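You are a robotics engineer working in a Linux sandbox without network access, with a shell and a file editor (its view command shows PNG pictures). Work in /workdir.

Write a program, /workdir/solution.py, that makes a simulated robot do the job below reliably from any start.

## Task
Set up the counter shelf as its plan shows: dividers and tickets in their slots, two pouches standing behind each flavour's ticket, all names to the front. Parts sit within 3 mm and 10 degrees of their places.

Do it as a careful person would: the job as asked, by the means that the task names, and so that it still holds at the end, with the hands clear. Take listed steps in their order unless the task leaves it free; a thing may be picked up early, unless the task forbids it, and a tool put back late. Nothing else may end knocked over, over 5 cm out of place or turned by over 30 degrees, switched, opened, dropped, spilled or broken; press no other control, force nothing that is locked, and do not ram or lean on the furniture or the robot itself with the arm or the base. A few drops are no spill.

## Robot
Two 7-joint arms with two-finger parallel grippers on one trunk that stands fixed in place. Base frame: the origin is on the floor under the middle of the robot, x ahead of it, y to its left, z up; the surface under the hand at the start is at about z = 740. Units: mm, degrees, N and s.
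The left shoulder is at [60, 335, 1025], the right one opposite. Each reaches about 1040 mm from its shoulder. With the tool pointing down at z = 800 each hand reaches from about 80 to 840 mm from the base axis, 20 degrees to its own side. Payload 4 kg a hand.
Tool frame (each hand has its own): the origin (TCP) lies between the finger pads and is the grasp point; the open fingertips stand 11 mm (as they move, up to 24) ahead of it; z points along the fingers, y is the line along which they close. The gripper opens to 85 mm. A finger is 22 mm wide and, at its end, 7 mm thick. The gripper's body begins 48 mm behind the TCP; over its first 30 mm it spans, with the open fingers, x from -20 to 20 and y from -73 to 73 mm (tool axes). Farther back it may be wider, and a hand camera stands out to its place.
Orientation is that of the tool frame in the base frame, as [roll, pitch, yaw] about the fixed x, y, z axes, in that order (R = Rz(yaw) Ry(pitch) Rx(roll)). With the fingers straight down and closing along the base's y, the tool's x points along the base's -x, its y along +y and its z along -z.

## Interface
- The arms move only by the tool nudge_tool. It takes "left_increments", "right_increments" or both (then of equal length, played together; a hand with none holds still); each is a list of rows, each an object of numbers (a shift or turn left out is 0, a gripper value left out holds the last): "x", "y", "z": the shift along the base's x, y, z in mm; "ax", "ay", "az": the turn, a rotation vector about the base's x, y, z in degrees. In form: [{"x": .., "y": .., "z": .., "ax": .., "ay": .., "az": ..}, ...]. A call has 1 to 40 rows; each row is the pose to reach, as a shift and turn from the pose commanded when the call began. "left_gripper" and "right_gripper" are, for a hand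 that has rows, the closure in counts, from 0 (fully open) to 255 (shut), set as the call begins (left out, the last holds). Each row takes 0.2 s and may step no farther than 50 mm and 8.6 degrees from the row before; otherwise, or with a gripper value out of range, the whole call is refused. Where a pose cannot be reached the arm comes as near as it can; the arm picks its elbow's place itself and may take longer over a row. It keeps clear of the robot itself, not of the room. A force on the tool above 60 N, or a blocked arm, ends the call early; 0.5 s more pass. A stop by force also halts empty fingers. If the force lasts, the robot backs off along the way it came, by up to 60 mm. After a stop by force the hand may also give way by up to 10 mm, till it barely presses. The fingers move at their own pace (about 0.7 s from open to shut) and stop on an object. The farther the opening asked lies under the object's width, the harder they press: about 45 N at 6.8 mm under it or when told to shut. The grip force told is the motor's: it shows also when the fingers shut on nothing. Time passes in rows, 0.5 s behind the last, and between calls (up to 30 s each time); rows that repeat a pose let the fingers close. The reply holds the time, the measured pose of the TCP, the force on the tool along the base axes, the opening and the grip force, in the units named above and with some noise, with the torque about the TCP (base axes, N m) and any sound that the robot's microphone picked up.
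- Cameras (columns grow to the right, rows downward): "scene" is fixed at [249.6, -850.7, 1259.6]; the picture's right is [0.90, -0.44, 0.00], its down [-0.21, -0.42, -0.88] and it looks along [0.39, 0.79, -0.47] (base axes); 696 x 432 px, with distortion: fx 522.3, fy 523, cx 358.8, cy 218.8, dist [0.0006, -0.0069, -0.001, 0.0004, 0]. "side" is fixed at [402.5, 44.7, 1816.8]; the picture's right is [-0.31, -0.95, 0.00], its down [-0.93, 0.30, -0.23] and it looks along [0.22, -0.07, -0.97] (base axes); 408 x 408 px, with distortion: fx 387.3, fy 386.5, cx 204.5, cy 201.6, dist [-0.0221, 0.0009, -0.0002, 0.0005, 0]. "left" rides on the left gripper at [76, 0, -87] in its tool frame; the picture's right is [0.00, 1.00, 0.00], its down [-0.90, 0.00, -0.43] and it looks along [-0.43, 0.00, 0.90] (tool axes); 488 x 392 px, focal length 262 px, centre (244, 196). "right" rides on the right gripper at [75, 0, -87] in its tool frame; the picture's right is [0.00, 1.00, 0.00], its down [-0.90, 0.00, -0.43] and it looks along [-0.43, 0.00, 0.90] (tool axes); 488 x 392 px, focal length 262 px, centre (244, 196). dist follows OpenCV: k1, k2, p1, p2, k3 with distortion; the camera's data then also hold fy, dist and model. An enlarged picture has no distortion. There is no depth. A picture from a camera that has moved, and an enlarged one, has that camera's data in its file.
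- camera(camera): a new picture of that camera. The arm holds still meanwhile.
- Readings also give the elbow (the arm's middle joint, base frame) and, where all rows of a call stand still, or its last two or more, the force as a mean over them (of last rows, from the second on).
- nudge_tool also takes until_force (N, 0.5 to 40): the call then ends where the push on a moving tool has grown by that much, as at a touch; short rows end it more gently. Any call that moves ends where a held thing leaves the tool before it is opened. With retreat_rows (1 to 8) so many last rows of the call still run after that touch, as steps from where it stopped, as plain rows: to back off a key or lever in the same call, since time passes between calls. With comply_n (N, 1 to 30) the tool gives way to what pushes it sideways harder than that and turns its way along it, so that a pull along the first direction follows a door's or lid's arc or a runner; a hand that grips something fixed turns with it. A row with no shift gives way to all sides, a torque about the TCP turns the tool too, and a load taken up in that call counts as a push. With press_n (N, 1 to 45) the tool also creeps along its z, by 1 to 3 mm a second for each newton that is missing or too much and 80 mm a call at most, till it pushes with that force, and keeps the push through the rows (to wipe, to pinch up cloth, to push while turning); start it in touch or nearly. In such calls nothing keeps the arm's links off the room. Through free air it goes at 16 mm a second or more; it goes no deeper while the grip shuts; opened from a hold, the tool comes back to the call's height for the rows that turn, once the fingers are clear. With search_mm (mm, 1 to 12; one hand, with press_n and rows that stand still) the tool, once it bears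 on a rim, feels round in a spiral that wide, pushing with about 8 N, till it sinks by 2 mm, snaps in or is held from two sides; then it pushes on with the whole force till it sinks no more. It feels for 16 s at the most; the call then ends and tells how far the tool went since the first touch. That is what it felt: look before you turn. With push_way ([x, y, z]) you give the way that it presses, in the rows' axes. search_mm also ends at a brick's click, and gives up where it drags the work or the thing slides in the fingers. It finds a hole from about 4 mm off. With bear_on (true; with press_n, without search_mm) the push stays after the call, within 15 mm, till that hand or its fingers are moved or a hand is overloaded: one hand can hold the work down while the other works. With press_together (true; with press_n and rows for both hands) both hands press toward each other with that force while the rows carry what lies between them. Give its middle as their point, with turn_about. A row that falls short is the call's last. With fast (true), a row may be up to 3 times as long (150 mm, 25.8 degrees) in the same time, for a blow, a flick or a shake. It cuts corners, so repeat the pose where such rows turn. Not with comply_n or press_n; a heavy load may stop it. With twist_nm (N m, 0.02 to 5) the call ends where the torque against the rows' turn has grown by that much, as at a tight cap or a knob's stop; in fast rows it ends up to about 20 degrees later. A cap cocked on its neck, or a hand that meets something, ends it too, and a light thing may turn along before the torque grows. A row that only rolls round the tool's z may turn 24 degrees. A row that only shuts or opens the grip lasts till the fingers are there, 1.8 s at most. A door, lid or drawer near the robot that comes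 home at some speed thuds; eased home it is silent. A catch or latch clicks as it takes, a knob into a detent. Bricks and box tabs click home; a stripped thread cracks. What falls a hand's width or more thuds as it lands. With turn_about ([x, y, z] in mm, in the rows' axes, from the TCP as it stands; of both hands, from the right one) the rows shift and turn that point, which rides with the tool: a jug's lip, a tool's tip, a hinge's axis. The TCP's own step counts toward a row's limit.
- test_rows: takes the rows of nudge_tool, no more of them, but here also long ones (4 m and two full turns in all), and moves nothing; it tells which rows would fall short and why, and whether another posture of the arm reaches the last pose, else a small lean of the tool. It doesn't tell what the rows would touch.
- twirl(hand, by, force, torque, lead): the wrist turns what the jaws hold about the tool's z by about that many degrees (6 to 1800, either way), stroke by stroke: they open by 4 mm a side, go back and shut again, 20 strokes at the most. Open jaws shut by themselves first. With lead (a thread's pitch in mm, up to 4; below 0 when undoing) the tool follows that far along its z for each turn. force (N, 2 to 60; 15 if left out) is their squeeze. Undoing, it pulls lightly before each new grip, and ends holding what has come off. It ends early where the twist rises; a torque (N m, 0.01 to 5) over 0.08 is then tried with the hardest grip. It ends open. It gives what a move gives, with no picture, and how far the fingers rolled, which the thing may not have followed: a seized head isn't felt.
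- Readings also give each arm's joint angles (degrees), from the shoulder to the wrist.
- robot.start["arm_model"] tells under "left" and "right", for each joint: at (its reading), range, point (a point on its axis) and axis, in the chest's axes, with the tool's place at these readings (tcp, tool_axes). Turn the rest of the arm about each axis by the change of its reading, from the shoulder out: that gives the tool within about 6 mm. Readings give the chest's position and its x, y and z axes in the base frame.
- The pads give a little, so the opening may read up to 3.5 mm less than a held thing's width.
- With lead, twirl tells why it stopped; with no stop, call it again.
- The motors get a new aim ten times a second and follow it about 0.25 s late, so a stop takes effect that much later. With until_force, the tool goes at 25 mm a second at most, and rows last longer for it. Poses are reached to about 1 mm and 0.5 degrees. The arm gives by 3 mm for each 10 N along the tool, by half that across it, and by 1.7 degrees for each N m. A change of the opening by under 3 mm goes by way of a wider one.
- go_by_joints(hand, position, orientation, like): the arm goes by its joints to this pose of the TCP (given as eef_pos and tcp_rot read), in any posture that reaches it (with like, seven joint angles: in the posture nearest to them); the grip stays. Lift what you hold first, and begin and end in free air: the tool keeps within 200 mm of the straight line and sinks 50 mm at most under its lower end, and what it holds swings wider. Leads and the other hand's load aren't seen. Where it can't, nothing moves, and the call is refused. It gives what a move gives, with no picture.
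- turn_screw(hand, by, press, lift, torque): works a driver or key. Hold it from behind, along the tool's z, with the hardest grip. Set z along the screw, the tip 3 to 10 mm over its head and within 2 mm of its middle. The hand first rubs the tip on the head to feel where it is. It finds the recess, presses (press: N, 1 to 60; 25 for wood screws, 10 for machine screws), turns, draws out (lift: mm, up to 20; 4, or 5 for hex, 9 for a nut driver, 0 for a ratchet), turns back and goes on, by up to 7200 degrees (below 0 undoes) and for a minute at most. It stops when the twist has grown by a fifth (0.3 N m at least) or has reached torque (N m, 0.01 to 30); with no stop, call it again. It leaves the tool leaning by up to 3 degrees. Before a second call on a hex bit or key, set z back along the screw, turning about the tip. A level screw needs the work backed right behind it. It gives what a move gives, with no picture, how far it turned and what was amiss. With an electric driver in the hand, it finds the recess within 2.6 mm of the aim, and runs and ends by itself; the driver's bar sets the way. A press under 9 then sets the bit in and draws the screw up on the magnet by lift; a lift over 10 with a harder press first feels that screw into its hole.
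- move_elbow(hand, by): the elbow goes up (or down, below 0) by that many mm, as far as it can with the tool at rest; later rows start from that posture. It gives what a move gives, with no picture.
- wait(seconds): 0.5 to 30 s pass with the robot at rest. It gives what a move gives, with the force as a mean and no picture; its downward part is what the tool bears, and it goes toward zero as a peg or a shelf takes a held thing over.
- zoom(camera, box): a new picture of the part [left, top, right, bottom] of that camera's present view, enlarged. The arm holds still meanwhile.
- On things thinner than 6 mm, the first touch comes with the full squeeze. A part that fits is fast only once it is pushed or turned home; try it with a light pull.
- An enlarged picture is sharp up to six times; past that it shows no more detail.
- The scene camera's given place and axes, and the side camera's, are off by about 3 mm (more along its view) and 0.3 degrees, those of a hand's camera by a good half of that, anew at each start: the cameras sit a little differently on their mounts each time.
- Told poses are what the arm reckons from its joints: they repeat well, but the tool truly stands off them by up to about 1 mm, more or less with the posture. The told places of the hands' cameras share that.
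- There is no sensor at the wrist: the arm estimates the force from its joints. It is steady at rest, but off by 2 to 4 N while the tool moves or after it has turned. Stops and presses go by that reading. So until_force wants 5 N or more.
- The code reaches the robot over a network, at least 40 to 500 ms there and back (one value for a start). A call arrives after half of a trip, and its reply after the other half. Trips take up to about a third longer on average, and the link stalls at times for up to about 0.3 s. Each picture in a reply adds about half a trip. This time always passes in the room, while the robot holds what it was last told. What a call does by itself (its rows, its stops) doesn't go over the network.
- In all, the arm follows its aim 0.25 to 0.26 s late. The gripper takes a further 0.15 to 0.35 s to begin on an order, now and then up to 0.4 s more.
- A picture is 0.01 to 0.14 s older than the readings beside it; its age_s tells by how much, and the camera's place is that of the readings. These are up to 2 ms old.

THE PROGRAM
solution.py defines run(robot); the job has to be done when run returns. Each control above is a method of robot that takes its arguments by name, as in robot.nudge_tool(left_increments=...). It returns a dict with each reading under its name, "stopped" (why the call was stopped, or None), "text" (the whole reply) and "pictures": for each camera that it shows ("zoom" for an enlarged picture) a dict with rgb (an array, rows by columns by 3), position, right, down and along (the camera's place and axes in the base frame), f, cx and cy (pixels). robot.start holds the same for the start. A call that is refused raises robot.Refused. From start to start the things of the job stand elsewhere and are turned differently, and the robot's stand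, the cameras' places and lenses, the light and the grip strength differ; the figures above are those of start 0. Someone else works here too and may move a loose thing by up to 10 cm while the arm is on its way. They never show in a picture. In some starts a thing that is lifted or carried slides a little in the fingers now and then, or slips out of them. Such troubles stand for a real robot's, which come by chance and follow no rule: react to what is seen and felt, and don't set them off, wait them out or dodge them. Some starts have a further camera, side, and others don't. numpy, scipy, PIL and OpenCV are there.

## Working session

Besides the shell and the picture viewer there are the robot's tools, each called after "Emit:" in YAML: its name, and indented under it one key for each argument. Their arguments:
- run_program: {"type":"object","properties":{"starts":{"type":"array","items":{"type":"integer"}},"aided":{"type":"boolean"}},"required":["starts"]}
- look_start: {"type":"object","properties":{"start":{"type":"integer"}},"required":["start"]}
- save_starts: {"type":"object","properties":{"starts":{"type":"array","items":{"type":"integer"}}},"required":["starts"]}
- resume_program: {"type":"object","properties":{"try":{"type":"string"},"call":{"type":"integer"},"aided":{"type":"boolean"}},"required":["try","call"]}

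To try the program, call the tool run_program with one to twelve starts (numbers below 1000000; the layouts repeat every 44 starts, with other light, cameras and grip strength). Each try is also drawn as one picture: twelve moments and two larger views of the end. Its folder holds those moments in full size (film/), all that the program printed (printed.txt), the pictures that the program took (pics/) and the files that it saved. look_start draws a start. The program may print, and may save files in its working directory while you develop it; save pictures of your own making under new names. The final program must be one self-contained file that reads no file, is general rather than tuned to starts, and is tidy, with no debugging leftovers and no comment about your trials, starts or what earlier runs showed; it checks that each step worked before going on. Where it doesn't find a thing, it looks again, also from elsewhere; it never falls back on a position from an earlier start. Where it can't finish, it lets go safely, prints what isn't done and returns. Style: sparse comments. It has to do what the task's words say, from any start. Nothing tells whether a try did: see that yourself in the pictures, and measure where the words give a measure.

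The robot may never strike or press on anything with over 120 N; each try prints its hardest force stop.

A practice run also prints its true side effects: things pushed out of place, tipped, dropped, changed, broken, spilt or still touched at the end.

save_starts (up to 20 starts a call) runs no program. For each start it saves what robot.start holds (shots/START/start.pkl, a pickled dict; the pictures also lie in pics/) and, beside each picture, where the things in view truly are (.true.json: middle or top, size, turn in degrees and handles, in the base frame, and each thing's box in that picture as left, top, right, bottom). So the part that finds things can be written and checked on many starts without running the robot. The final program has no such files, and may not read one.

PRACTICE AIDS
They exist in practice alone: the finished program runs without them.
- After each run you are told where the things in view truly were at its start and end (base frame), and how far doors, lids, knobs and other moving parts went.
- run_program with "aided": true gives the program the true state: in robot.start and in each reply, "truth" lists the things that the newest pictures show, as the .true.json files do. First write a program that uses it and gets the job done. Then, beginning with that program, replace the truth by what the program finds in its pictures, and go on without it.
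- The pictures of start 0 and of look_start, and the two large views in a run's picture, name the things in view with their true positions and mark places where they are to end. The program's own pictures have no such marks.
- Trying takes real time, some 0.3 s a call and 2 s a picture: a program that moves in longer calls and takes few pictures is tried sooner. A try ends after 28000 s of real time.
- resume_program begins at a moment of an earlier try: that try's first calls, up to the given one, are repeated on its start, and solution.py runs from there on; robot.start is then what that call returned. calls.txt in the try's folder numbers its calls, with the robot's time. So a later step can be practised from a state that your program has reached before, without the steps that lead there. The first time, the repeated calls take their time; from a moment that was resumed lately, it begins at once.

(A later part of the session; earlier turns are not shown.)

Emit:
run_program:
  starts: [1,6]
  aided: true

```text
start 1: the program ran to its end; ended at 295 s after 165 calls; force stops 0; side effects: none; picture: runs/013_start1/film.png
truly, at the start (base frame, mm): counter shelf frame middle [648.0, -120.0, 777.0], turned -90.0 degrees; row divider middle [496.0, -84.0, 766.0], turned -90.0 degrees; row divider middle [496.0, -120.0, 766.0], turned -90.0 degrees; row divider middle [496.0, -156.0, 766.0], turned -90.0 degrees; aloo sev ticket middle [472.0, -235.0, 766.0], turned -90.0 degrees; small aloo sev pouch middle [529.0, 262.0, 755.0], turned -86.0 degrees; small aloo sev pouch middle [639.0, -498.0, 796.0], turned -87.0 degrees; ratlami sev ticket middle [472.0, -5.0, 766.0], turned -90.0 degrees; small ratlami sev pouch middle [531.0,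 -388.0, 755.0], turned 80.0 degrees; small ratlami sev pouch middle [648.0, 154.0, 797.0], turned -100.0 degrees; gathiya ticket middle [520.0, -235.0, 766.0], turned -90.0 degrees; small gathiya pouch middle [529.0, 151.0, 754.0], turned 87.0 degrees; small gathiya pouch middle [648.0, -397.0, 796.0], turned 77.0 degrees; pudina mix ticket middle [520.0, -5.0, 766.0], turned -90.0 degrees; small pudina mix pouch middle [522.0, -485.0, 755.0], turned -92.0 degrees; small pudina mix pouch middle [648.0, 232.0, 796.0], turned -9.0 degrees
truly, at the end (base frame, mm): counter shelf frame middle [648.0, -120.0, 777.0], turned -90.0 degrees; row divider middle [656.0, -29.0, 772.0], turned -90.0 degrees; row divider middle [658.0, -120.0, 772.0], turned -89.0 degrees; row divider middle [657.0, -210.0, 772.0], turned -90.0 degrees; aloo sev ticket middle [472.0, -236.0, 766.0], turned -90.0 degrees; small aloo sev pouch middle [529.0, 262.0, 755.0], turned -86.0 degrees; small aloo sev pouch middle [639.0, -498.0, 796.0], turned -87.0 degrees; ratlami sev ticket middle [472.0, -6.0, 766.0], turned -90.0 degrees; small ratlami sev pouch middle [531.0, -388.0, 755.0], turned 80.0 degrees; small ratlami sev pouch middle [648.0, 154.0, 797.0], turned -100.0 degrees; gathiya ticket middle [520.0, -236.0, 766.0], turned -90.0 degrees; small gathiya pouch middle [529.0, 151.0, 754.0], turned 87.0 degrees; small gathiya pouch middle [648.0, -397.0, 796.0], turned 77.0 degrees; pudina mix ticket middle [520.0, -6.0, 766.0], turned -90.0 degrees; small pudina mix pouch middle [522.0, -485.0, 755.0], turned -92.0 degrees; small pudina mix pouch middle [648.0, 232.0, 796.0], turned -9.0 degrees
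VERDICT worst 292.3 12 bad: aloo sev ticket

start 6: the program ran to its end; ended at 208 s after 81 calls; force stops 0; side effects: face divider1 is still touched; picture: runs/013_start6/film.png
truly, at the start (base frame, mm): counter shelf frame middle [648.0, 80.0, 777.0], turned -90.0 degrees; row divider middle [490.0, 102.0, 766.0], turned -90.0 degrees; row divider middle [490.0, 66.0, 766.0], turned -90.0 degrees; row divider middle [490.0, 30.0, 766.0], turned -90.0 degrees; aloo sev ticket middle [466.0, -49.0, 766.0], turned -90.0 degrees; small aloo sev pouch middle [529.0, 461.0, 755.0], turned -86.0 degrees; small aloo sev pouch middle [650.0, -300.0, 796.0], turned -85.0 degrees; ratlami sev ticket middle [466.0, 181.0, 766.0], turned -90.0 degrees; small ratlami sev pouch middle [538.0, -194.0, 755.0], turned 82.0 degrees; small ratlami sev pouch middle [648.0, 354.0, 797.0], turned -100.0 degrees; gathiya ticket middle [514.0, -49.0, 766.0], turned -90.0 degrees; small gathiya pouch middle [529.0, 351.0, 754.0], turned 87.0 degrees; small gathiya pouch middle [656.0, -199.0, 796.0], turned 79.0 degrees; pudina mix ticket middle [514.0, 181.0, 766.0], turned -90.0 degrees; small pudina mix pouch middle [533.0, -290.0, 755.0], turned -90.0 degrees; small pudina mix pouch middle [648.0, 456.0, 796.0], turned 96.0 degrees
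truly, at the end (base frame, mm): counter shelf frame middle [648.0, 80.0, 777.0], turned -90.0 degrees; row divider middle [660.0, 168.0, 877.0], turned -90.0 degrees; row divider middle [490.0, 66.0, 766.0], turned -90.0 degrees; row divider middle [490.0, 30.0, 766.0], turned -90.0 degrees; aloo sev ticket middle [466.0, -49.0, 766.0], turned -90.0 degrees; small aloo sev pouch middle [529.0, 461.0, 755.0], turned -86.0 degrees; small aloo sev pouch middle [650.0, -300.0, 796.0], turned -85.0 degrees; ratlami sev ticket middle [466.0, 181.0, 766.0], turned -90.0 degrees; small ratlami sev pouch middle [538.0, -194.0, 755.0], turned 82.0 degrees; small ratlami sev pouch middle [648.0, 354.0, 797.0], turned -100.0 degrees; gathiya ticket middle [514.0, -49.0, 766.0], turned -90.0 degrees; small gathiya pouch middle [529.0, 351.0, 754.0], turned 87.0 degrees; small gathiya pouch middle [656.0, -199.0, 796.0], turned 79.0 degrees; pudina mix ticket middle [514.0, 181.0, 766.0], turned -90.0 degrees; small pudina mix pouch middle [533.0, -290.0, 755.0], turned -90.0 degrees; small pudina mix pouch middle [648.0, 456.0, 796.0], turned 96.0 degrees
VERDICT worst 292.6 15 bad: divider
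```

```bash
cd /workdir/dev; grep -v "FIND" ../runs/013_start1/log.txt | head -48 | cut -c1-150; tail -22 ../runs/013_start6/log.txt | grep -v FINAL | cut -c1-200;  grep -A12 CARRY ../runs/013_start6/log.txt | cut -c1-200 | tail -8
```

```text
    13.9 l g [446.8 281.9 1161.8] q [-8 -1 7 94 -29 78 -92] E 55 335 F [-2 -2 -3] w 85.2 0.1
    26.3 r g [446.6 -281.8 1162.1] q [-23 0 -7 93 -29 78 -93] E 54 -333 F [-1 3 -1] w 85.2 0.2
    33.9 l g [587.6 4.3 921] q [36 36 1 83 9 43 -107] E 264 189 F [-5 -2 -5] w 85.2 0.0
    36.3 r g [605.1 -237.7 926.2] q [9 29 0 92 -2 43 -93] E 265 -304 F [0 2 1] w 85.2 0.1
    44.3 l g [438.8 83.3 967.1] q [8 15 1 132 -87 40 -150] E 167 321 F [2 -2 3] w 85.2 0.1
    47.2 r g [425.2 -259.4 1007.8] q [-10 -1 3 126 -43 44 -93] E 53 -334 F [0 1 -2] w 85.2 0.1
    55.8 l g [419 219.8 1104.4] q [28 -5 0 105 16 63 -124] E 32 351 F [-5 -2 -4] w 85.2 0.1
    61.1 r g [370.5 -399.9 1169.1] q [-54 6 2 99 -45 102 -3] E 83 -370 F [1 4 0] w 85.2 0.1
    65.8 l g [411.9 176.5 1184.9] q [2 -1 14 100 -46 83 -85] E 54 336 F [-3 -2 -3] w 85.2 0.0
    71.7 r g [378.7 -514.7 1075.6] q [-58 1 4 113 -42 68 100] E 59 -338 F [0 2 1] w 85.2 0.0
    74.0 l g [424.7 185.8 1155.4] q [6 -3 7 98 -30 72 -102] E 38 338 F [-5 -2 -3] w 85.2 0.1
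    80.9 r g [389.8 -406.6 1145] q [-49 -1 -2 101 -37 86 -22] E 51 -328 F [1 2 0] w 85.2 0.1
SURVEY 4-30 t81 cpu 112 frame moved 2.7 missing []
  PLAN divider True (0.7, right) 0.3s
  PLAN divider True (0.7, left) 0.3s
  PLAN divider True (0.7, left) 0.3s
CARRY divider r w3 [0 0 -100] to [-90 9 32] $0.7
    113.6 r n {right_gripper: 194} [389.8 -406.8 1145] q [-49 -1 -2 101 -37 86 -22] E 51 -328 F [1 3 0] w 20.0 0.1
    117.6 r g [496.3 -82.3 919.9] q [28 33 -2 86 1 62 -32] E 262 -228 F [-1 3 1] w 20.0 0.1
    119.0 r n [495.8 -81.8 850.5] q [29 38 -1 91 1 51 -32] E 288 -211 F [1 4 1] w 20.0 0.2
 AT 30 [-34.3 -152 28.5] ERR [1.7 0 2.5] y-90 t0/0 e0.77 c0.84 a0.33 o0.0
    121.5 r n [496.6 -85.1 826.5] q [28 40 -2 93 2 47 -30] E 300 -208 F [0 4 1] w 20.0 0.1
    123.7 r n {until_force: 12} [497.2 -84.7 791.3] q [28 43 -2 94 2 42 -30] E 316 -199 F [1 -1 0] w 20.0 0.0
    125.2 r n {right_gripper: 255} [497.4 -84.8 791.2] q [28 43 -2 94 2 42 -30] E 316 -199 F [1 0 0] w 2.8 14.9
    127.0 r n {until_force: 15} [497.5 -85.2 816.7] q [28 41 -2 93 2 46 -30] E 304 -206 F [1 1 -1] w 2.8 15.3
    129.8 r n [658.2 -29.9 900.2] q [26 58 0 39 1 83 -27] E 382 -176 F [-1 2 0] w 2.8 15.0
  LOAD 32 [-90.8 8.9 136.6] ERR [0.2 -0.1 1.6] y-90 t0/0 change [-0.3 0.4 0.4 0 0 0.2] anchor [0.6 0.9 -0.5]
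    132.2 r n [658.1 -30.4 860.1] q [26 59 0 43 1 77 -27] E 387 -174 F [0 1 -2] w 2.8 15.4
    134.7 r n {until_force: 10} [658.3 -30.5 815.6] q [26 62 0 47 1 72 -27] E 394 -170 F [0 -2 2] w 2.8 15.0
  LOAD 34 [-88.9 9.9 48.5] ERR [1.1 0.9 -1.5] y-90 t0/0 change [1.5 0.2 3.4 0 0 0.1] anchor [0 -0.1 -0.6]
    136.4 r n [656.9 -29.3 818.1] q [26 62 0 47 1 72 -27] E 393 -170 F [0 -1 1] w 2.8 15.2
    138.8 r n {until_force: 10} [657.8 -29.6 797.5] q [26 63 -1 47 0 70 -27] E 398 -169 F [0 0 2] w 2.8 15.0
  LOAD 36 [-89.6 9.3 30.6] ERR [1.4 1.3 -1.4] y-90 t0/0 change [0.1 0 0.2 0 0.1 0.1] anchor [-0.3 -0.4 -0.2]
    140.9 r n {right_gripper: 194} [657.7 -29.6 795.9] q [26 63 -1 48 0 69 -27] E 398 -169 F [-1 1 0] w 20.0 0.1
    142.6 r n [657.9 -29.6 855.9] q [26 60 0 44 0 77 -27] E 388 -174 F [1 2 -1] w 20.0 0.1
 AT 38 [-90.4 9.3 34.5] ERR [0.6 1.3 2.5] y-90 t0/0 e0.60 c-0.04 a0.28 o0.0
    145.3 r n [657.6 -29.5 920.4] q [26 58 0 36 0 87 -27] E 381 -176 F [1 0 0] w 20.0 0.1
    149.2 r g [390 -406.6 1145.2] q [-40 -1 6 101 -37 86 -22] E 51 -329 F [0 0 -2] w 20.0 0.0
    150.9 r n {right_gripper: 0} [390.2 -406.5 1145] q [-40 -1 6 101 -37 86 -22] E 51 -329 F [0 -1 -1] w 84.8 0.1
  FRAME 2.9
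  PLAN divider True (0.6, right) 0.3s
  PLAN divider True (0.6, right) 0.3s
CARRY divider r w3 [0 0 -100] to [0 9 32] $0.6
    160.1 r n {right_gripper: 194} [390.2 -406.5 1145.1] q [-40 -1 6 101 -37 86 -22] E 51 -329 F [-1 -1 -1] w 20.0 0.0
    164.0 r g [496.3 -120.6 919.5] q [25 30 -1 90 0 60 -26] E 255 -245 F [0 0 0] w 20.0 0.0
    165.3 r n [496 -121.2 851.8] q [25 36 -1 95 0 49 -26] E 285 -231 F [0 0 0] w 20.0 0.2
 AT 42 [1.8 -152 28.5] ERR [1.8 0 2.5] y-90 t0/0 e0.80 c0.84 a0.34 o0.0
    167.9 r n [496.6 -121 826.3] q [25 38 0 96 0 46 -26] E 297 -225 F [1 0 -1] w 20.0 0.1
    204.5 l n {until_force: 10} [658.5 167.6 856.3] q [16 51 2 62 -1 67 -14] E 377 244 F [0 -1 -2] w 2.8 33.2 row 3: FORCE
PRINT left hand: row 3: FORCE
    206.2 l n [657.8 168.3 901.6] q [16 49 2 58 -2 74 -14] E 367 249 F [2 -1 -4] w 2.8 31.9
  PLAN divider False (2.2, left) 0.6s
ABORT
VERDICT worst 292.6 15 bad: divider
real 536 cpu 272 robot 206 pics 46 carries 1 prints 1 surveys 1
    191.2 l n [488 102 826.4] q [29 38 1 96 -1 46 -27] E 290 209 F [-1 0 2] w 20.0 0.1
    193.5 l n {until_force: 12} [488 101.5 791.2] q [29 42 1 98 -1 41 -27] E 308 199 F [0 0 1] w 20.0 0.0
    195.2 l n {left_gripper: 255} [487.9 101.6 791.1] q [28 42 1 98 -1 41 -27] E 309 202 F [0 0 0] w 2.8 32.9
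    197.1 l n {until_force: 15} [488.3 101.9 816.2] q [28 39 1 97 -1 44 -27] E 296 209 F [0 1 -2] w 2.8 32.4
    200.2 l n [656.8 167.1 899.5] q [16 49 2 58 -2 73 -14] E 367 249 F [0 0 -1] w 2.8 33.0
  LOAD 44 [-88.7 8.1 138.4] ERR [-1.7 -2.9 3.4] y-90 t0/0 change [-2.6 0.2 -2.7 0.1 0.2 0] anchor [1.8 -0.9 -1.2]
    203.1 l n [657.6 167.9 858.1] q [16 51 2 61 -1 68 -14] E 377 244 F [-1 1 1] w 2.8 32.8
    204.5 l n {until_force: 10} [658.5 167.6 856.3] q [16 51 2 62 -1 67 -14] E 377 244 F [0 -1 -2] w 2.8 33.2 row 3: FORCE
```

```bash
cd /workdir/dev; ls; wc -l p*.py d_*.py; cat p1_geom.py p2_shapes.py
```

```text
base0.py
build.py
colours.txt
d_drop.py
d_log.py
d_only.py
d_room.py
d_survey.py
d_true.py
e1.py
e2.py
ed.py
fake.py
fing.py
fing2.py
fing3.py
lg.sh
lib.py
mk.sh
mkdrop.py
odd.py
p1_geom.py
p2_shapes.py
p3_vision.py
p4_arm.py
p5_counter.py
p6_job.py
t1.py
t10.py
t11.py
t12.py
t13.py
t14.py
t15.py
t16.py
t17.py
t18.py
t19.py
t2.py
t20.py
t21.py
t22.py
t23.py
t24.py
t25.py
t26.py
t27.py
t28.py
t29.py
t3.py
t30.py
t31.py
t32.py
t33.py
t34.py
t35.py
t36.py
t37.py
t38.py
t39.py
t4.py
t40.py
t41.py
t42.py
t43.py
t44.py
t45.py
t46.py
t47.py
t48.py
t5.py
t6.py
t7.py
t8.py
t9.py
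tri.py
u.py
v.py
w.py
  149 p1_geom.py
  376 p2_shapes.py
  273 p3_vision.py
  239 p4_arm.py
  312 p5_counter.py
  445 p6_job.py
   13 d_drop.py
  126 d_log.py
    1 d_only.py
   12 d_room.py
   20 d_survey.py
   24 d_true.py
 1990 total
"""Sets up the counter shelf as its plan shows: dividers, then tickets, then pouches.

Poses are 4x4 matrices, in mm. A thing's own axes are x to the right as seen from its front,
y to its back and z up, from the middle of its foot.
"""
import copy
import functools
import itertools
from collections import namedtuple
from contextlib import suppress

import cv2
import numpy as np
from numpy.linalg import inv, norm
from scipy.optimize import linear_sum_assignment
from scipy.spatial.distance import cdist
from scipy.spatial.transform import Rotation


# ---------------------------------------------------------------- geometry

def shift(x=0.0, y=0.0, z=0.0):
    pose = np.eye(4)
    pose[:3, 3] = x, y, z
    return pose


def turn(axes, degrees):
    pose = np.eye(4)
    pose[:3, :3] = Rotation.from_euler(axes, degrees, degrees=True).as_matrix()
    return pose


def motion(steps):
    """Poses from shifts and rotation vectors (..., 6)."""
    steps = np.asarray(steps, float)
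    poses = np.tile(np.eye(4), steps.shape[:-1] + (1, 1))
    poses[..., :3, :3] = Rotation.from_rotvec(steps[..., 3:], degrees=True).as_matrix()
    poses[..., :3, 3] = steps[..., :3]
    return poses


def placed(pose, point):
    pose = pose.copy()
    pose[..., :3, 3] = point
    return pose


def apply(pose, points):
    return np.asarray(points, float) @ pose[:3, :3].T + pose[:3, 3]


def unit(vectors):
    return vectors / np.maximum(norm(vectors, axis=-1, keepdims=True), 1e-9)


def dot(a, b):
    return (a * b).sum(-1)


def angle(a, b):
    return np.degrees(np.arccos(np.clip(dot(unit(a), unit(b)), -1, 1)))


def step_between(a, b):
    """Shift and rotation vector that take pose a to pose b."""
    spin = Rotation.from_matrix(b[:3, :3] @ a[:3, :3].T).as_rotvec(degrees=True)
    return np.r_[b[:3, 3] - a[:3, 3], spin]


def near(a, b, mm, degrees):
    step = step_between(a, b)
    return norm(step[:3]) <= mm and norm(step[3:]) <= degrees


UP = np.array([0.0, 0.0, 1.0])
CUBE = np.array(list(itertools.product((-1.0, 1.0), repeat=3)))


class Boxes:
    """Oriented boxes, for clearances and lines of sight."""

    def __init__(self, poses=(), halves=()):
        self.poses = np.reshape(poses, (-1, 4, 4))
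        self.halves = np.reshape(halves, (-1, 3))

    @classmethod
    def spanning(cls, *spans):
        """From rows x0, x1, y0, y1, z0, z1."""
        spans = np.reshape(spans, (-1, 3, 2))
        return cls([shift(*span.mean(1)) for span in spans], np.ptp(spans, axis=2) / 2)

    def __add__(self, other):
        return Boxes(np.r_[self.poses, other.poses], np.r_[self.halves, other.halves])

    def at(self, pose):
        return Boxes(pose @ self.poses, self.halves)

    def grown(self, mm):
        return Boxes(self.poses, self.halves + mm)

    def corners(self):
        local = CUBE * self.halves[:, None]
        return local @ self.poses[:, :3, :3].transpose(0, 2, 1) + self.poses[:, None, :3, 3]

    def extents(self):
        return dot(np.abs(self.poses[:, :3, :3]), self.halves[:, None])

    def gap(self, other, most=30.0):
        """Least clearance to the other boxes, by separating axes; below 0 they overlap."""
        offsets = other.poses[None, :, :3, 3] - self.poses[:, None, :3, 3]
        apart = (np.abs(offsets) - self.extents()[:, None] - other.extents()).max(2)
        i, j = np.nonzero(apart < most)
        if not len(i):
            return most
        a = self.poses[i, :3, :3].transpose(0, 2, 1)
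        b = other.poses[j, :3, :3].transpose(0, 2, 1)
        crossed = np.cross(a[:, :, None], b[:, None]).reshape(-1, 9, 3) + 1e-6
        axes = np.concatenate([a, b, unit(crossed)], 1)
        gaps = np.abs(dot(axes, offsets[i, j][:, None]))
        for sides, halves in ((a, self.halves[i]), (b, other.halves[j])):
            gaps -= dot(np.abs(axes @ sides.transpose(0, 2, 1)), halves[:, None])
        return min(most, gaps.max(1).min())

    def hit(self, origin, rays):
        """The multiple of each ray at which it first enters a box."""
        first = np.full(len(rays), np.inf)
        ways = unit(rays)
        for pose, half in zip(self.poses, self.halves):
            offset = pose[:3, 3] - origin
            beside = offset @ offset - half @ half
            close = np.nonzero(ways @ offset > (np.sqrt(beside) if beside > 0 else -np.inf))[0]
            if len(close):
                scale = 1 / (rays[close] @ pose[:3, :3] + 1e-12)
                middle, spread = offset @ pose[:3, :3] * scale, half * np.abs(scale)
                enter, leave = (middle - spread).max(1), (middle + spread).min(1)
                met = (enter < leave) & (enter > 0)
                first[close[met]] = np.minimum(first[close[met]], enter[met])
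        return first


def bar(start, end, half_x, half_y):
    """A box round the line between two points."""
    start, end = np.asarray(start, float), np.asarray(end, float)
    z = unit(end - start)
    y = unit(np.cross(z, [1, 0, 0]))
    pose = shift(*(start + end) / 2)
    pose[:3, :3] = np.c_[np.cross(y, z), y, z]
    return Boxes([pose], [half_x, half_y, norm(end - start) / 2 + half_y])


# ---------------------------------------------------------------- models of the things

Design = namedtuple('Design', 'ticket band front back disc fullness lean twist')
FLAVOURS = {
    'aloo sev': Design('blue', 'blue', 'beige', 'beige', 'yellow', 1.05, 1.0, -0.9),
    'ratlami sev': Design('orange', 'orange', 'sky', 'sky', 'gold', 1.13, -1.2, 0.8),
    'gathiya': Design('pink', 'pink', 'sage', 'sage', 'gold', 1.1, 1.5, -2.7),
    'pudina mix': Design('soot', 'black', 'brown', 'beige', 'green', 0.88, 0.0, -0.9),
}

# Mean and spread of log brightness, redness and yellowness, in pictures balanced on the table.
COLOURS = {
#COLOURS
}
GROUNDS = ('wood', 'slate', 'steel', 'walnut')
# The share of each lighting and its change of tint; shade takes on the colour of the ground.
LIGHTINGS = ((1, 0, 0, 0), (0.12, -0.45, -0.06, -0.05), (0.3, -0.5, 0, 0),
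             (0.25, -0.25, 0.055, 0.05), (0.25, -0.4, 0.11, 0.1))
INK = {name: index for index, name in enumerate(COLOURS)}

ROW_X = (-135, -45, 45, 135)
DIVIDER_X = (-90, 0, 90)
DIVIDER_Y, TICKET_Y = 9.0, -56.0
BACK_CELL_Y, FRONT_CELL_Y = 28.7, -19.8
TABLE_Z, SHELF_Z = 740.0, 14.0
POUCH_HEIGHT = 104.5
FRAME_WALLS = ((-183, 183, 61, 64, SHELF_Z, 74.5),
               (-183, -180, -46, 61, SHELF_Z, 48), (180, 183, -46, 61, SHELF_Z, 48))

Grasp = namedtuple('Grasp', 'tool width opening cost shallow')
Outline = namedtuple('Outline', 'points tangents normals beyond inks')
Skin = namedtuple('Skin', 'points normals areas inks')


def fingertip(width):
    """How far the fingertips stand ahead of the TCP at an opening."""
    return np.sqrt(57 ** 2 - (width / 2 - 6) ** 2) - 32.7


@functools.cache
def hand_boxes(width, margin=0):
    half, tip = width / 2, fingertip(width)
    crank = (0, 56 + 0.3 * half - 0.0037 * half ** 2, -62 - 0.6 * half)
    finger = Boxes.spanning((-11, 11, 0, 7, -38, 0), (-8, 8, 7, 13.5, -38, -6),
                            (-15, 15, 0, 13, -47, -34), (-13, 13, 13, 31, -52, -39))
    finger = (finger.at(shift(0, half, tip)) + bar((0, half + 7, tip - 46), (0, 13, -73), 19, 6)
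              + bar((0, half + 25, tip - 46), crank, 14, 6) + bar(crank, (0, 31, -80), 6, 6))
    body = Boxes.spanning((-38, 38, -17, 17, -90, -52), (-20, 20, -42, 42, -95, -62),
                          (-39, 39, -39, 39, -250, -90), (-57, -32, -22, 22, -122, -74),
                          (60, 100, -17, 17, -117, -74), (35, 80, -48, 48, -170, -130),
                          (-48, 48, -48, 48, -355, -250))
    return finger + finger.at(turn('z', 180)) + body.grown(margin)


def grasps_at(tips, closing, approach, width, opening, cost, shallow=False):
    """Both grasps that end with the fingertips either side of a point; a shallow one feels for the floor."""
    found = []
    for y in (np.array(closing, float), -np.array(closing, float)):
        tool = shift(*(tips - fingertip(width) * approach))
        tool[:3, :3] = np.c_[np.cross(y, approach), y, approach]
        found.append(Grasp(tool, width, opening, cost, shallow))
    return found


def slanted(axis, degrees):
    return -turn(axis, degrees)[:3, 2]


def loft(rings):
    """The faces of a solid, from its counter-clockwise sections, lowest first."""
    rings = np.asarray(rings, float)
    faces = [rings[0][::-1], rings[-1]]
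    for low, high in zip(rings, rings[1:]):
        faces += [np.array([low[k - 1], low[k], high[k], high[k - 1]]) for k in range(len(low))]
    return faces


def block(x0, x1, y0, y1, z0, z1):
    return loft([[(x0, y0, z), (x1, y0, z), (x1, y1, z), (x0, y1, z)] for z in (z0, z1)])


def area_vector(face):
    return np.cross(face, np.roll(face, -1, 0)).sum(0) / 2


def spaced(length, spacing):
    count = max(1, round(length / spacing))
    return (np.arange(count) + 0.5) / count


class Shape:
    """What is known of a kind of thing: its boxes, outline, coloured skin and grasps."""
    spacing, hollow, slots = 3.0, False, ()
    twins = stances = (np.eye(4),)

    def __init__(self, spans, solids=None, prints=()):
        self.boxes = Boxes.spanning(*spans)
        corners = self.boxes.corners().reshape(-1, 3)
        self.middle = (corners.min(0) + corners.max(0)) / 2
        solids = solids or [block(*span) for span in spans]
        self.vertices = np.unique(np.vstack([face for solid in solids for face in solid]), axis=0)
        self.outline = self.sample_edges(solids, prints)
        self.skin = self.sample_faces([face for solid in solids for face in solid])

    def ink(self, point, normal):
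        raise NotImplementedError

    def oriented(self, pose, views, cover):
        return pose

    def lowest(self, poses):
        return (poses[..., 2, :3] @ self.vertices.T).min(-1) + poses[..., 2, 3]

    def resting(self, pose, floor=TABLE_Z):
        return shift(z=floor - self.lowest(pose)) @ pose

    def distance(self, a, b):
        """How far any corner lies apart in two poses."""
        return min(norm(apply(a, self.vertices) - apply(b @ twin, self.vertices), axis=1).max()
                   for twin in self.twins)

    def sample_edges(self, solids, prints):
        edges = [(a, b, normal, -normal) for a, b, normal in prints]
        for solid in solids:
            sides = {(tuple(a), tuple(b)): unit(area_vector(face))
                     for face in solid for a, b in zip(np.roll(face, 1, 0), face)}
            edges += [(np.array(a), np.array(b), sides[a, b], sides[b, a]) for a, b in sides]
        rows = []
        for a, b, normal, beyond in edges:
            tangent = unit(b - a)
            inward = np.cross(normal, tangent)
            for point in a + np.outer(spaced(norm(b - a), self.spacing), b - a):
                rows.append((point, tangent, normal, beyond, INK[self.ink(point + inward, normal)]))
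        return Outline(*map(np.array, zip(*rows)))

    def sample_faces(self, faces):
        rows = []
        for face in faces:
            for k in range(len(face) // 2 - 1):
                a, b, c, d = quad = face[[k, k + 1, -k - 2, -k - 1]]
                area = area_vector(quad)
                cells = list(itertools.product(spaced(norm(b - a), 2 * self.spacing),
                                               spaced(norm(c - b), 2 * self.spacing)))
                for u, v in cells if norm(area) > len(cells) * self.spacing ** 2 / 2 else ():
                    point = (a + u * (b - a)) * (1 - v) + (d + u * (c - d)) * v
                    rows.append((point, unit(area), norm(area) / len(cells),
                                 INK[self.ink(point, unit(area))]))
        return Skin(*map(np.array, zip(*rows)))


class Fixture(Shape):
    spacing, hollow = 5.0, True

    def __init__(self, colour, spans, solids=None):
        self.colour = colour
        super().__init__(spans, solids)

    def ink(self, point, normal):
        return self.colour


def frame_shape():
    spans = [(-183, 183, -64, 64, 0, SHELF_Z), *FRAME_WALLS]
    for x in ROW_X:
        spans.append((x - 34, x + 34, TICKET_Y - 5.3, TICKET_Y + 5.3, SHELF_Z, 25.5))
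        spans += [(x - 34, x + 34, y - 2, y + 2, SHELF_Z, 21.5) for y in (-44, 4.4, 53)]
    for x in DIVIDER_X:
        spans += [(x - 5.3, x + 5.3, *ends, SHELF_Z, 27.5) for ends in ((-46.5, -26.5), (42, 61))]
    return Fixture('slate', spans, [block(*span) for span in [(-183, 183, -64, 64, 2.5, SHELF_Z), *spans[1:]]])


def tray_shape():
    spans = [(-110, 110, -125, 125, 0, 4)]
    spans += [(x - 2.5, x + 2.5, -120, 120, 4, 10) for x in (-107, 107)]
    spans += [(-105, 105, y - 2.5, y + 2.5, 4, 10) for y in (-122, 122)]
    rings = [[(-x, -y, z), (x, -y, z), (x, y, z), (-x, y, z)]
             for x, y, z in ((106, 121, 0), (110, 125, 10))]
    return Fixture('steel', spans, [loft(rings)])


def rack_shape():
    spans = [(-160, 160, -55, 55, 0, 8)]
    spans += [(x - 5, x + 5, -30, 30, 8, 16) for x in (-36, 0, 36)]
    spans += [(x - 22, x + 22, y - 5, y + 5, 8, 16) for x in (-115, 115) for y in (-24, 24)]
    return Fixture('walnut', spans)


class Plate(Shape):
    """A divider or a ticket; slots are its places in the rack."""
    spacing, leeway, seating_depth, seating_force = 2.0, 2.7, 3, 10
    ON_EDGE = [turn('y', roll) for roll in (0, 90, 180, 270)]
    FLIPS = [shift(z=18) @ turn('yz', flips) @ shift(z=-18)
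             for flips in itertools.product((0, 180), repeat=2)]
    footings = [turn('x', 90), turn('x', -90)]
    stances = footings + ON_EDGE

    def __init__(self, length, prints=()):
        super().__init__([(-length / 2, length / 2, -1.5, 1.5, 0, 36)], prints=prints)
        self.grasps = []
        for x in (0, length / 2 - 14, 14 - length / 2):
            for lean in range(-170, 181, 10):
                approach = slanted('y', lean)
                tips = (x, 0, 18) - approach * (1 + 8 * abs(approach[0] * approach[2]))
                if x * approach[0] <= 1 and (x or abs(approach[0]) < 0.8):
                    self.grasps += grasps_at(tips, (0, 1, 0), approach, 3, 20,
                                             1.5 * bool(x) + min((lean / 25) ** 2, 2.5))
            for lean, side in itertools.product((0, 20, 35, 50, 60, 70), (1, -1)):
                if x or not lean:
                    self.add_span((x, 0, 18), (0, 0, 1), 36, side, lean * np.sign(x) * side)

    def add_span(self, point, closing, width, side, lean):
        """A grasp by two edges, for a plate that lies on the given side."""
        approach = motion(np.r_[0, 0, 0, lean * np.array(closing)])[:3, 1] * side
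        tips = np.add(point, (0, side * (0.9 - 11 * np.sin(np.radians(abs(lean)))), 0))
        for slack, cost in ((14, 2), (6, 4)):
            self.grasps += grasps_at(tips, closing, approach, width, width + slack, cost, shallow=True)


class Divider(Plate):
    twins = Plate.FLIPS
    slots = [shift(x, 0, 8) @ turn('z', 90) for x in (-36, 0, 36)]

    def __init__(self):
        super().__init__(102)

    def ink(self, point, normal):
        return 'white'


class Ticket(Plate):
    slots = [shift(x, y, 8) for x in (-115, 115) for y in (-24, 24)]
    PLAIN, LABEL, NAME = (np.array(list(itertools.product(xs, [-1.5], zs))) for xs, zs in (
        ((-25, -23, -21, 21, 23, 25), (15, 17, 19)), (range(-10, 11, 2), (15, 17, 19)),
        (range(-16, 17, 2), (27, 28, 29, 30))))

    def __init__(self, colour):
        self.colour = colour
        label = np.array([(-15, -1.5, 11), (15, -1.5, 11), (15, -1.5, 22.5), (-15, -1.5, 22.5)])
        super().__init__(60, [(a, b, np.array([0, -1.0, 0])) for a, b in zip(np.roll(label, 1, 0), label)])
        self.skin.areas[(self.skin.normals[:, 1] < -0.5) & (abs(self.skin.points[:, 2] - 28) < 4)] = 0
        self.skin.areas[self.skin.inks == INK['yellow']] *= 2
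        for lean, side in itertools.product(range(-70, 71, 14), (1, -1)):
            self.add_span((0, 0, 18 - lean / 7), (1, 0, 0), 60, side, lean * side)

    def ink(self, point, normal):
        on_label = normal[1] < -0.5 and abs(point[0]) < 15 and 11 < point[2] < 22.5
        return 'yellow' if on_label else self.colour

    def print_shown(self, pose, view, cover):
        """Above 0 where the view shows the price label and the name as this pose has them."""
        patches = [apply(pose, patch) for patch in (self.PLAIN, self.LABEL, self.NAME)]
        plain, label, name = (patch[view.sees(patch, cover)] for patch in patches)
        frontal = -unit(view.eye - pose[:3, 3]) @ pose[:3, 1]
        score = 0.0
        for patch, mixture in ((label, (0, 1, -1)), (name, (0, 1, 0))):
            if min(len(plain), len(patch)) > 7 and frontal > 0.2:
                ground, ink = (np.log(view.sample(view.project(points)[0]) + 12).mean(0) @ mixture
                               for points in (plain, patch))
                score += frontal * np.clip(ink - ground - 0.17, -0.2, 0.2)
        return score

    def oriented(self, pose, views, cover):
        """Of the four poses with this outline, the one that its print bears out."""
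        scores = [sum(self.print_shown(pose @ flip, view, cover) for view in views) for flip in self.FLIPS]
        return pose @ self.FLIPS[np.argmax(scores)] if max(scores) > scores[0] + 0.06 else pose


class Pouch(Shape):
    leeway, seating_depth, seating_force = 1.9, 1.5, 7
    footings = stances = (np.eye(4), turn('x', 98), turn('x', -98))
    LEVELS = (0, 15, 32, 50, 66, 80, 92, POUCH_HEIGHT)
    HALF_WIDTHS = (28.3, 27.7, 28, 29.2, 30.8, 32.4, 33.7, 34)
    HALF_DEPTHS = (13.8, 14, 13.5, 11.5, 8.5, 4.5, 0.6, 0.3)

    def __init__(self, design):
        self.design = design
        rings = []
        for z, half in zip(self.LEVELS, self.HALF_WIDTHS):
            xs = np.array([-half, -19.5, 0, 19.5, half])
            rings.append([self.surface(x * -side, z, side) for side in (-1, 1) for x in xs])
        across = np.array([-27, -19.5, 0, 19.5, 27])
        around = np.linspace(0, 2 * np.pi, 25)
        lines = [(1, [(-x, 80.5) for x in across]), (-1, [(x, 70) for x in across]),
                 (-1, [(x, 58) for x in across]),
                 (-1, np.c_[23 * np.cos(around), 34 + 21 * np.sin(around)])]
        prints = []
        for side, line in lines:
            points = [self.surface(x, z, side) for x, z in line]
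            prints += [(a, b, unit(np.array([(a[0] + b[0]) / 100, side, 0.1])))
                       for a, b in zip(points, points[1:])]
        super().__init__([(-30, 30, -14, 14, 0, 45), (-31.5, 31.5, -11.5, 11.5, 45, 66),
                          (-33, 33, -7.5, 7.5, 66, 84), (-34, 34, -2.5, 2.5, 84, POUCH_HEIGHT)],
                         [loft(rings)], prints)
        self.grasps = []
        for lean in range(-50, 51, 10):
            approach = slanted('y', lean)
            self.grasps += grasps_at((0, 0, 96) + 5 * approach, (0, 1, 0), approach, 6, 30, 6)
        for lean in range(-80, 81, 5):
            approach = slanted('x', lean)
            height, depth, width = (np.interp(abs(lean), (30, 70), ends)
                                    for ends in ((85, 52), (9, 3), (68, 64.4)))
            self.grasps += grasps_at((0, 0, height) + depth * approach, (1, 0, 0), approach,
                                     width, width + 11, (lean / 60) ** 2)
        for lean, (height, width) in itertools.product(range(-140, 141, 20), ((22, 58), (45, 61), (72, 66))):
            approach = slanted('x', lean)
            if (POUCH_HEIGHT * (abs(lean) < 90) - height) * -approach[2] < 45:
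                self.grasps += grasps_at((0, 0, height) + 4 * approach, (1, 0, 0), approach,
                                         width, width + 7, 4)

    def surface(self, x, z, side):
        half = np.interp(z, self.LEVELS, self.HALF_WIDTHS)
        shoulder = np.interp(z, (0, 40), (0.93, 0.7))
        depth = np.interp(z, self.LEVELS, self.HALF_DEPTHS) * np.interp(z, (0, 45), (1, self.design.fullness))
        bulge = max(0.3, depth * np.interp(abs(x), (0, 19.5, half), (1, shoulder, 0)))
        warp = (self.design.lean + self.design.twist * x / 34) * (z / POUCH_HEIGHT) ** 3
        return np.array([x, side * bulge + warp, z])

    def ink(self, point, normal):
        x, _, z = point
        if normal[1] > 0:
            return self.design.band if z > 80.5 else self.design.back
        if np.hypot(x / 23, (z - 34) / 21) < 1:
            return self.design.disc
        if 58 < z < 70:
            return self.design.back
        return self.design.band if z > 49 else self.design.front


class Pads(Shape):
    """The grey sides of the open finger pads, in the tool's frame."""
    spacing = 1.3
    INNER, OUTER, HEEL, TIP = 44.15, 49.45, -26.3, 8.7

    def __init__(self):
        prints = []
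        for y0, y1 in ((self.INNER, self.OUTER), (-self.OUTER, -self.INNER)):
            strip = np.array([(11, y0, self.HEEL), (11, y1, self.HEEL),
                              (11, y1, self.TIP), (11, y0, self.TIP)])
            prints += [(a, b, np.array([1.0, 0, 0])) for a, b in zip(np.roll(strip, 1, 0), strip)]
        self.outline = self.sample_edges((), prints)

    def ink(self, point, normal):
        return 'pad'


class Thing:
    def __init__(self, name, shape, pose=None):
        self.name, self.shape, self.pose = name, shape, pose
        self.former, self.refuted = [], []
        self.hemmed_in, self.touch_ups, self.searches = False, 0, 0

    def forget(self, refuted=False):
        if self.pose is not None:
            self.refuted += [self.pose] * refuted
            self.former, self.pose = [self.pose], None

    def boxes(self):
        return self.shape.boxes.at(self.pose)

    def middle(self):
        return apply(self.pose, self.shape.middle)

    def fills(self, place):
        middle, leeway = shift(*self.shape.middle), min(self.shape.leeway + 0.3 * self.touch_ups, 3)
        return (self.shape is place.shape and self.pose is not None and
                any(near(self.pose @ twin @ middle, place.pose @ middle, leeway, 7) for twin in self.shape.twins))

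    def outline(self, axes):
        pose = inv(axes) @ self.pose
        points, *ways, inks = self.shape.outline
        return Outline(apply(pose, points), *(way @ pose[:3, :3].T for way in ways), inks)

    def surroundings(self, mm):
        return self.boxes().grown(mm).corners().reshape(-1, 3)
```

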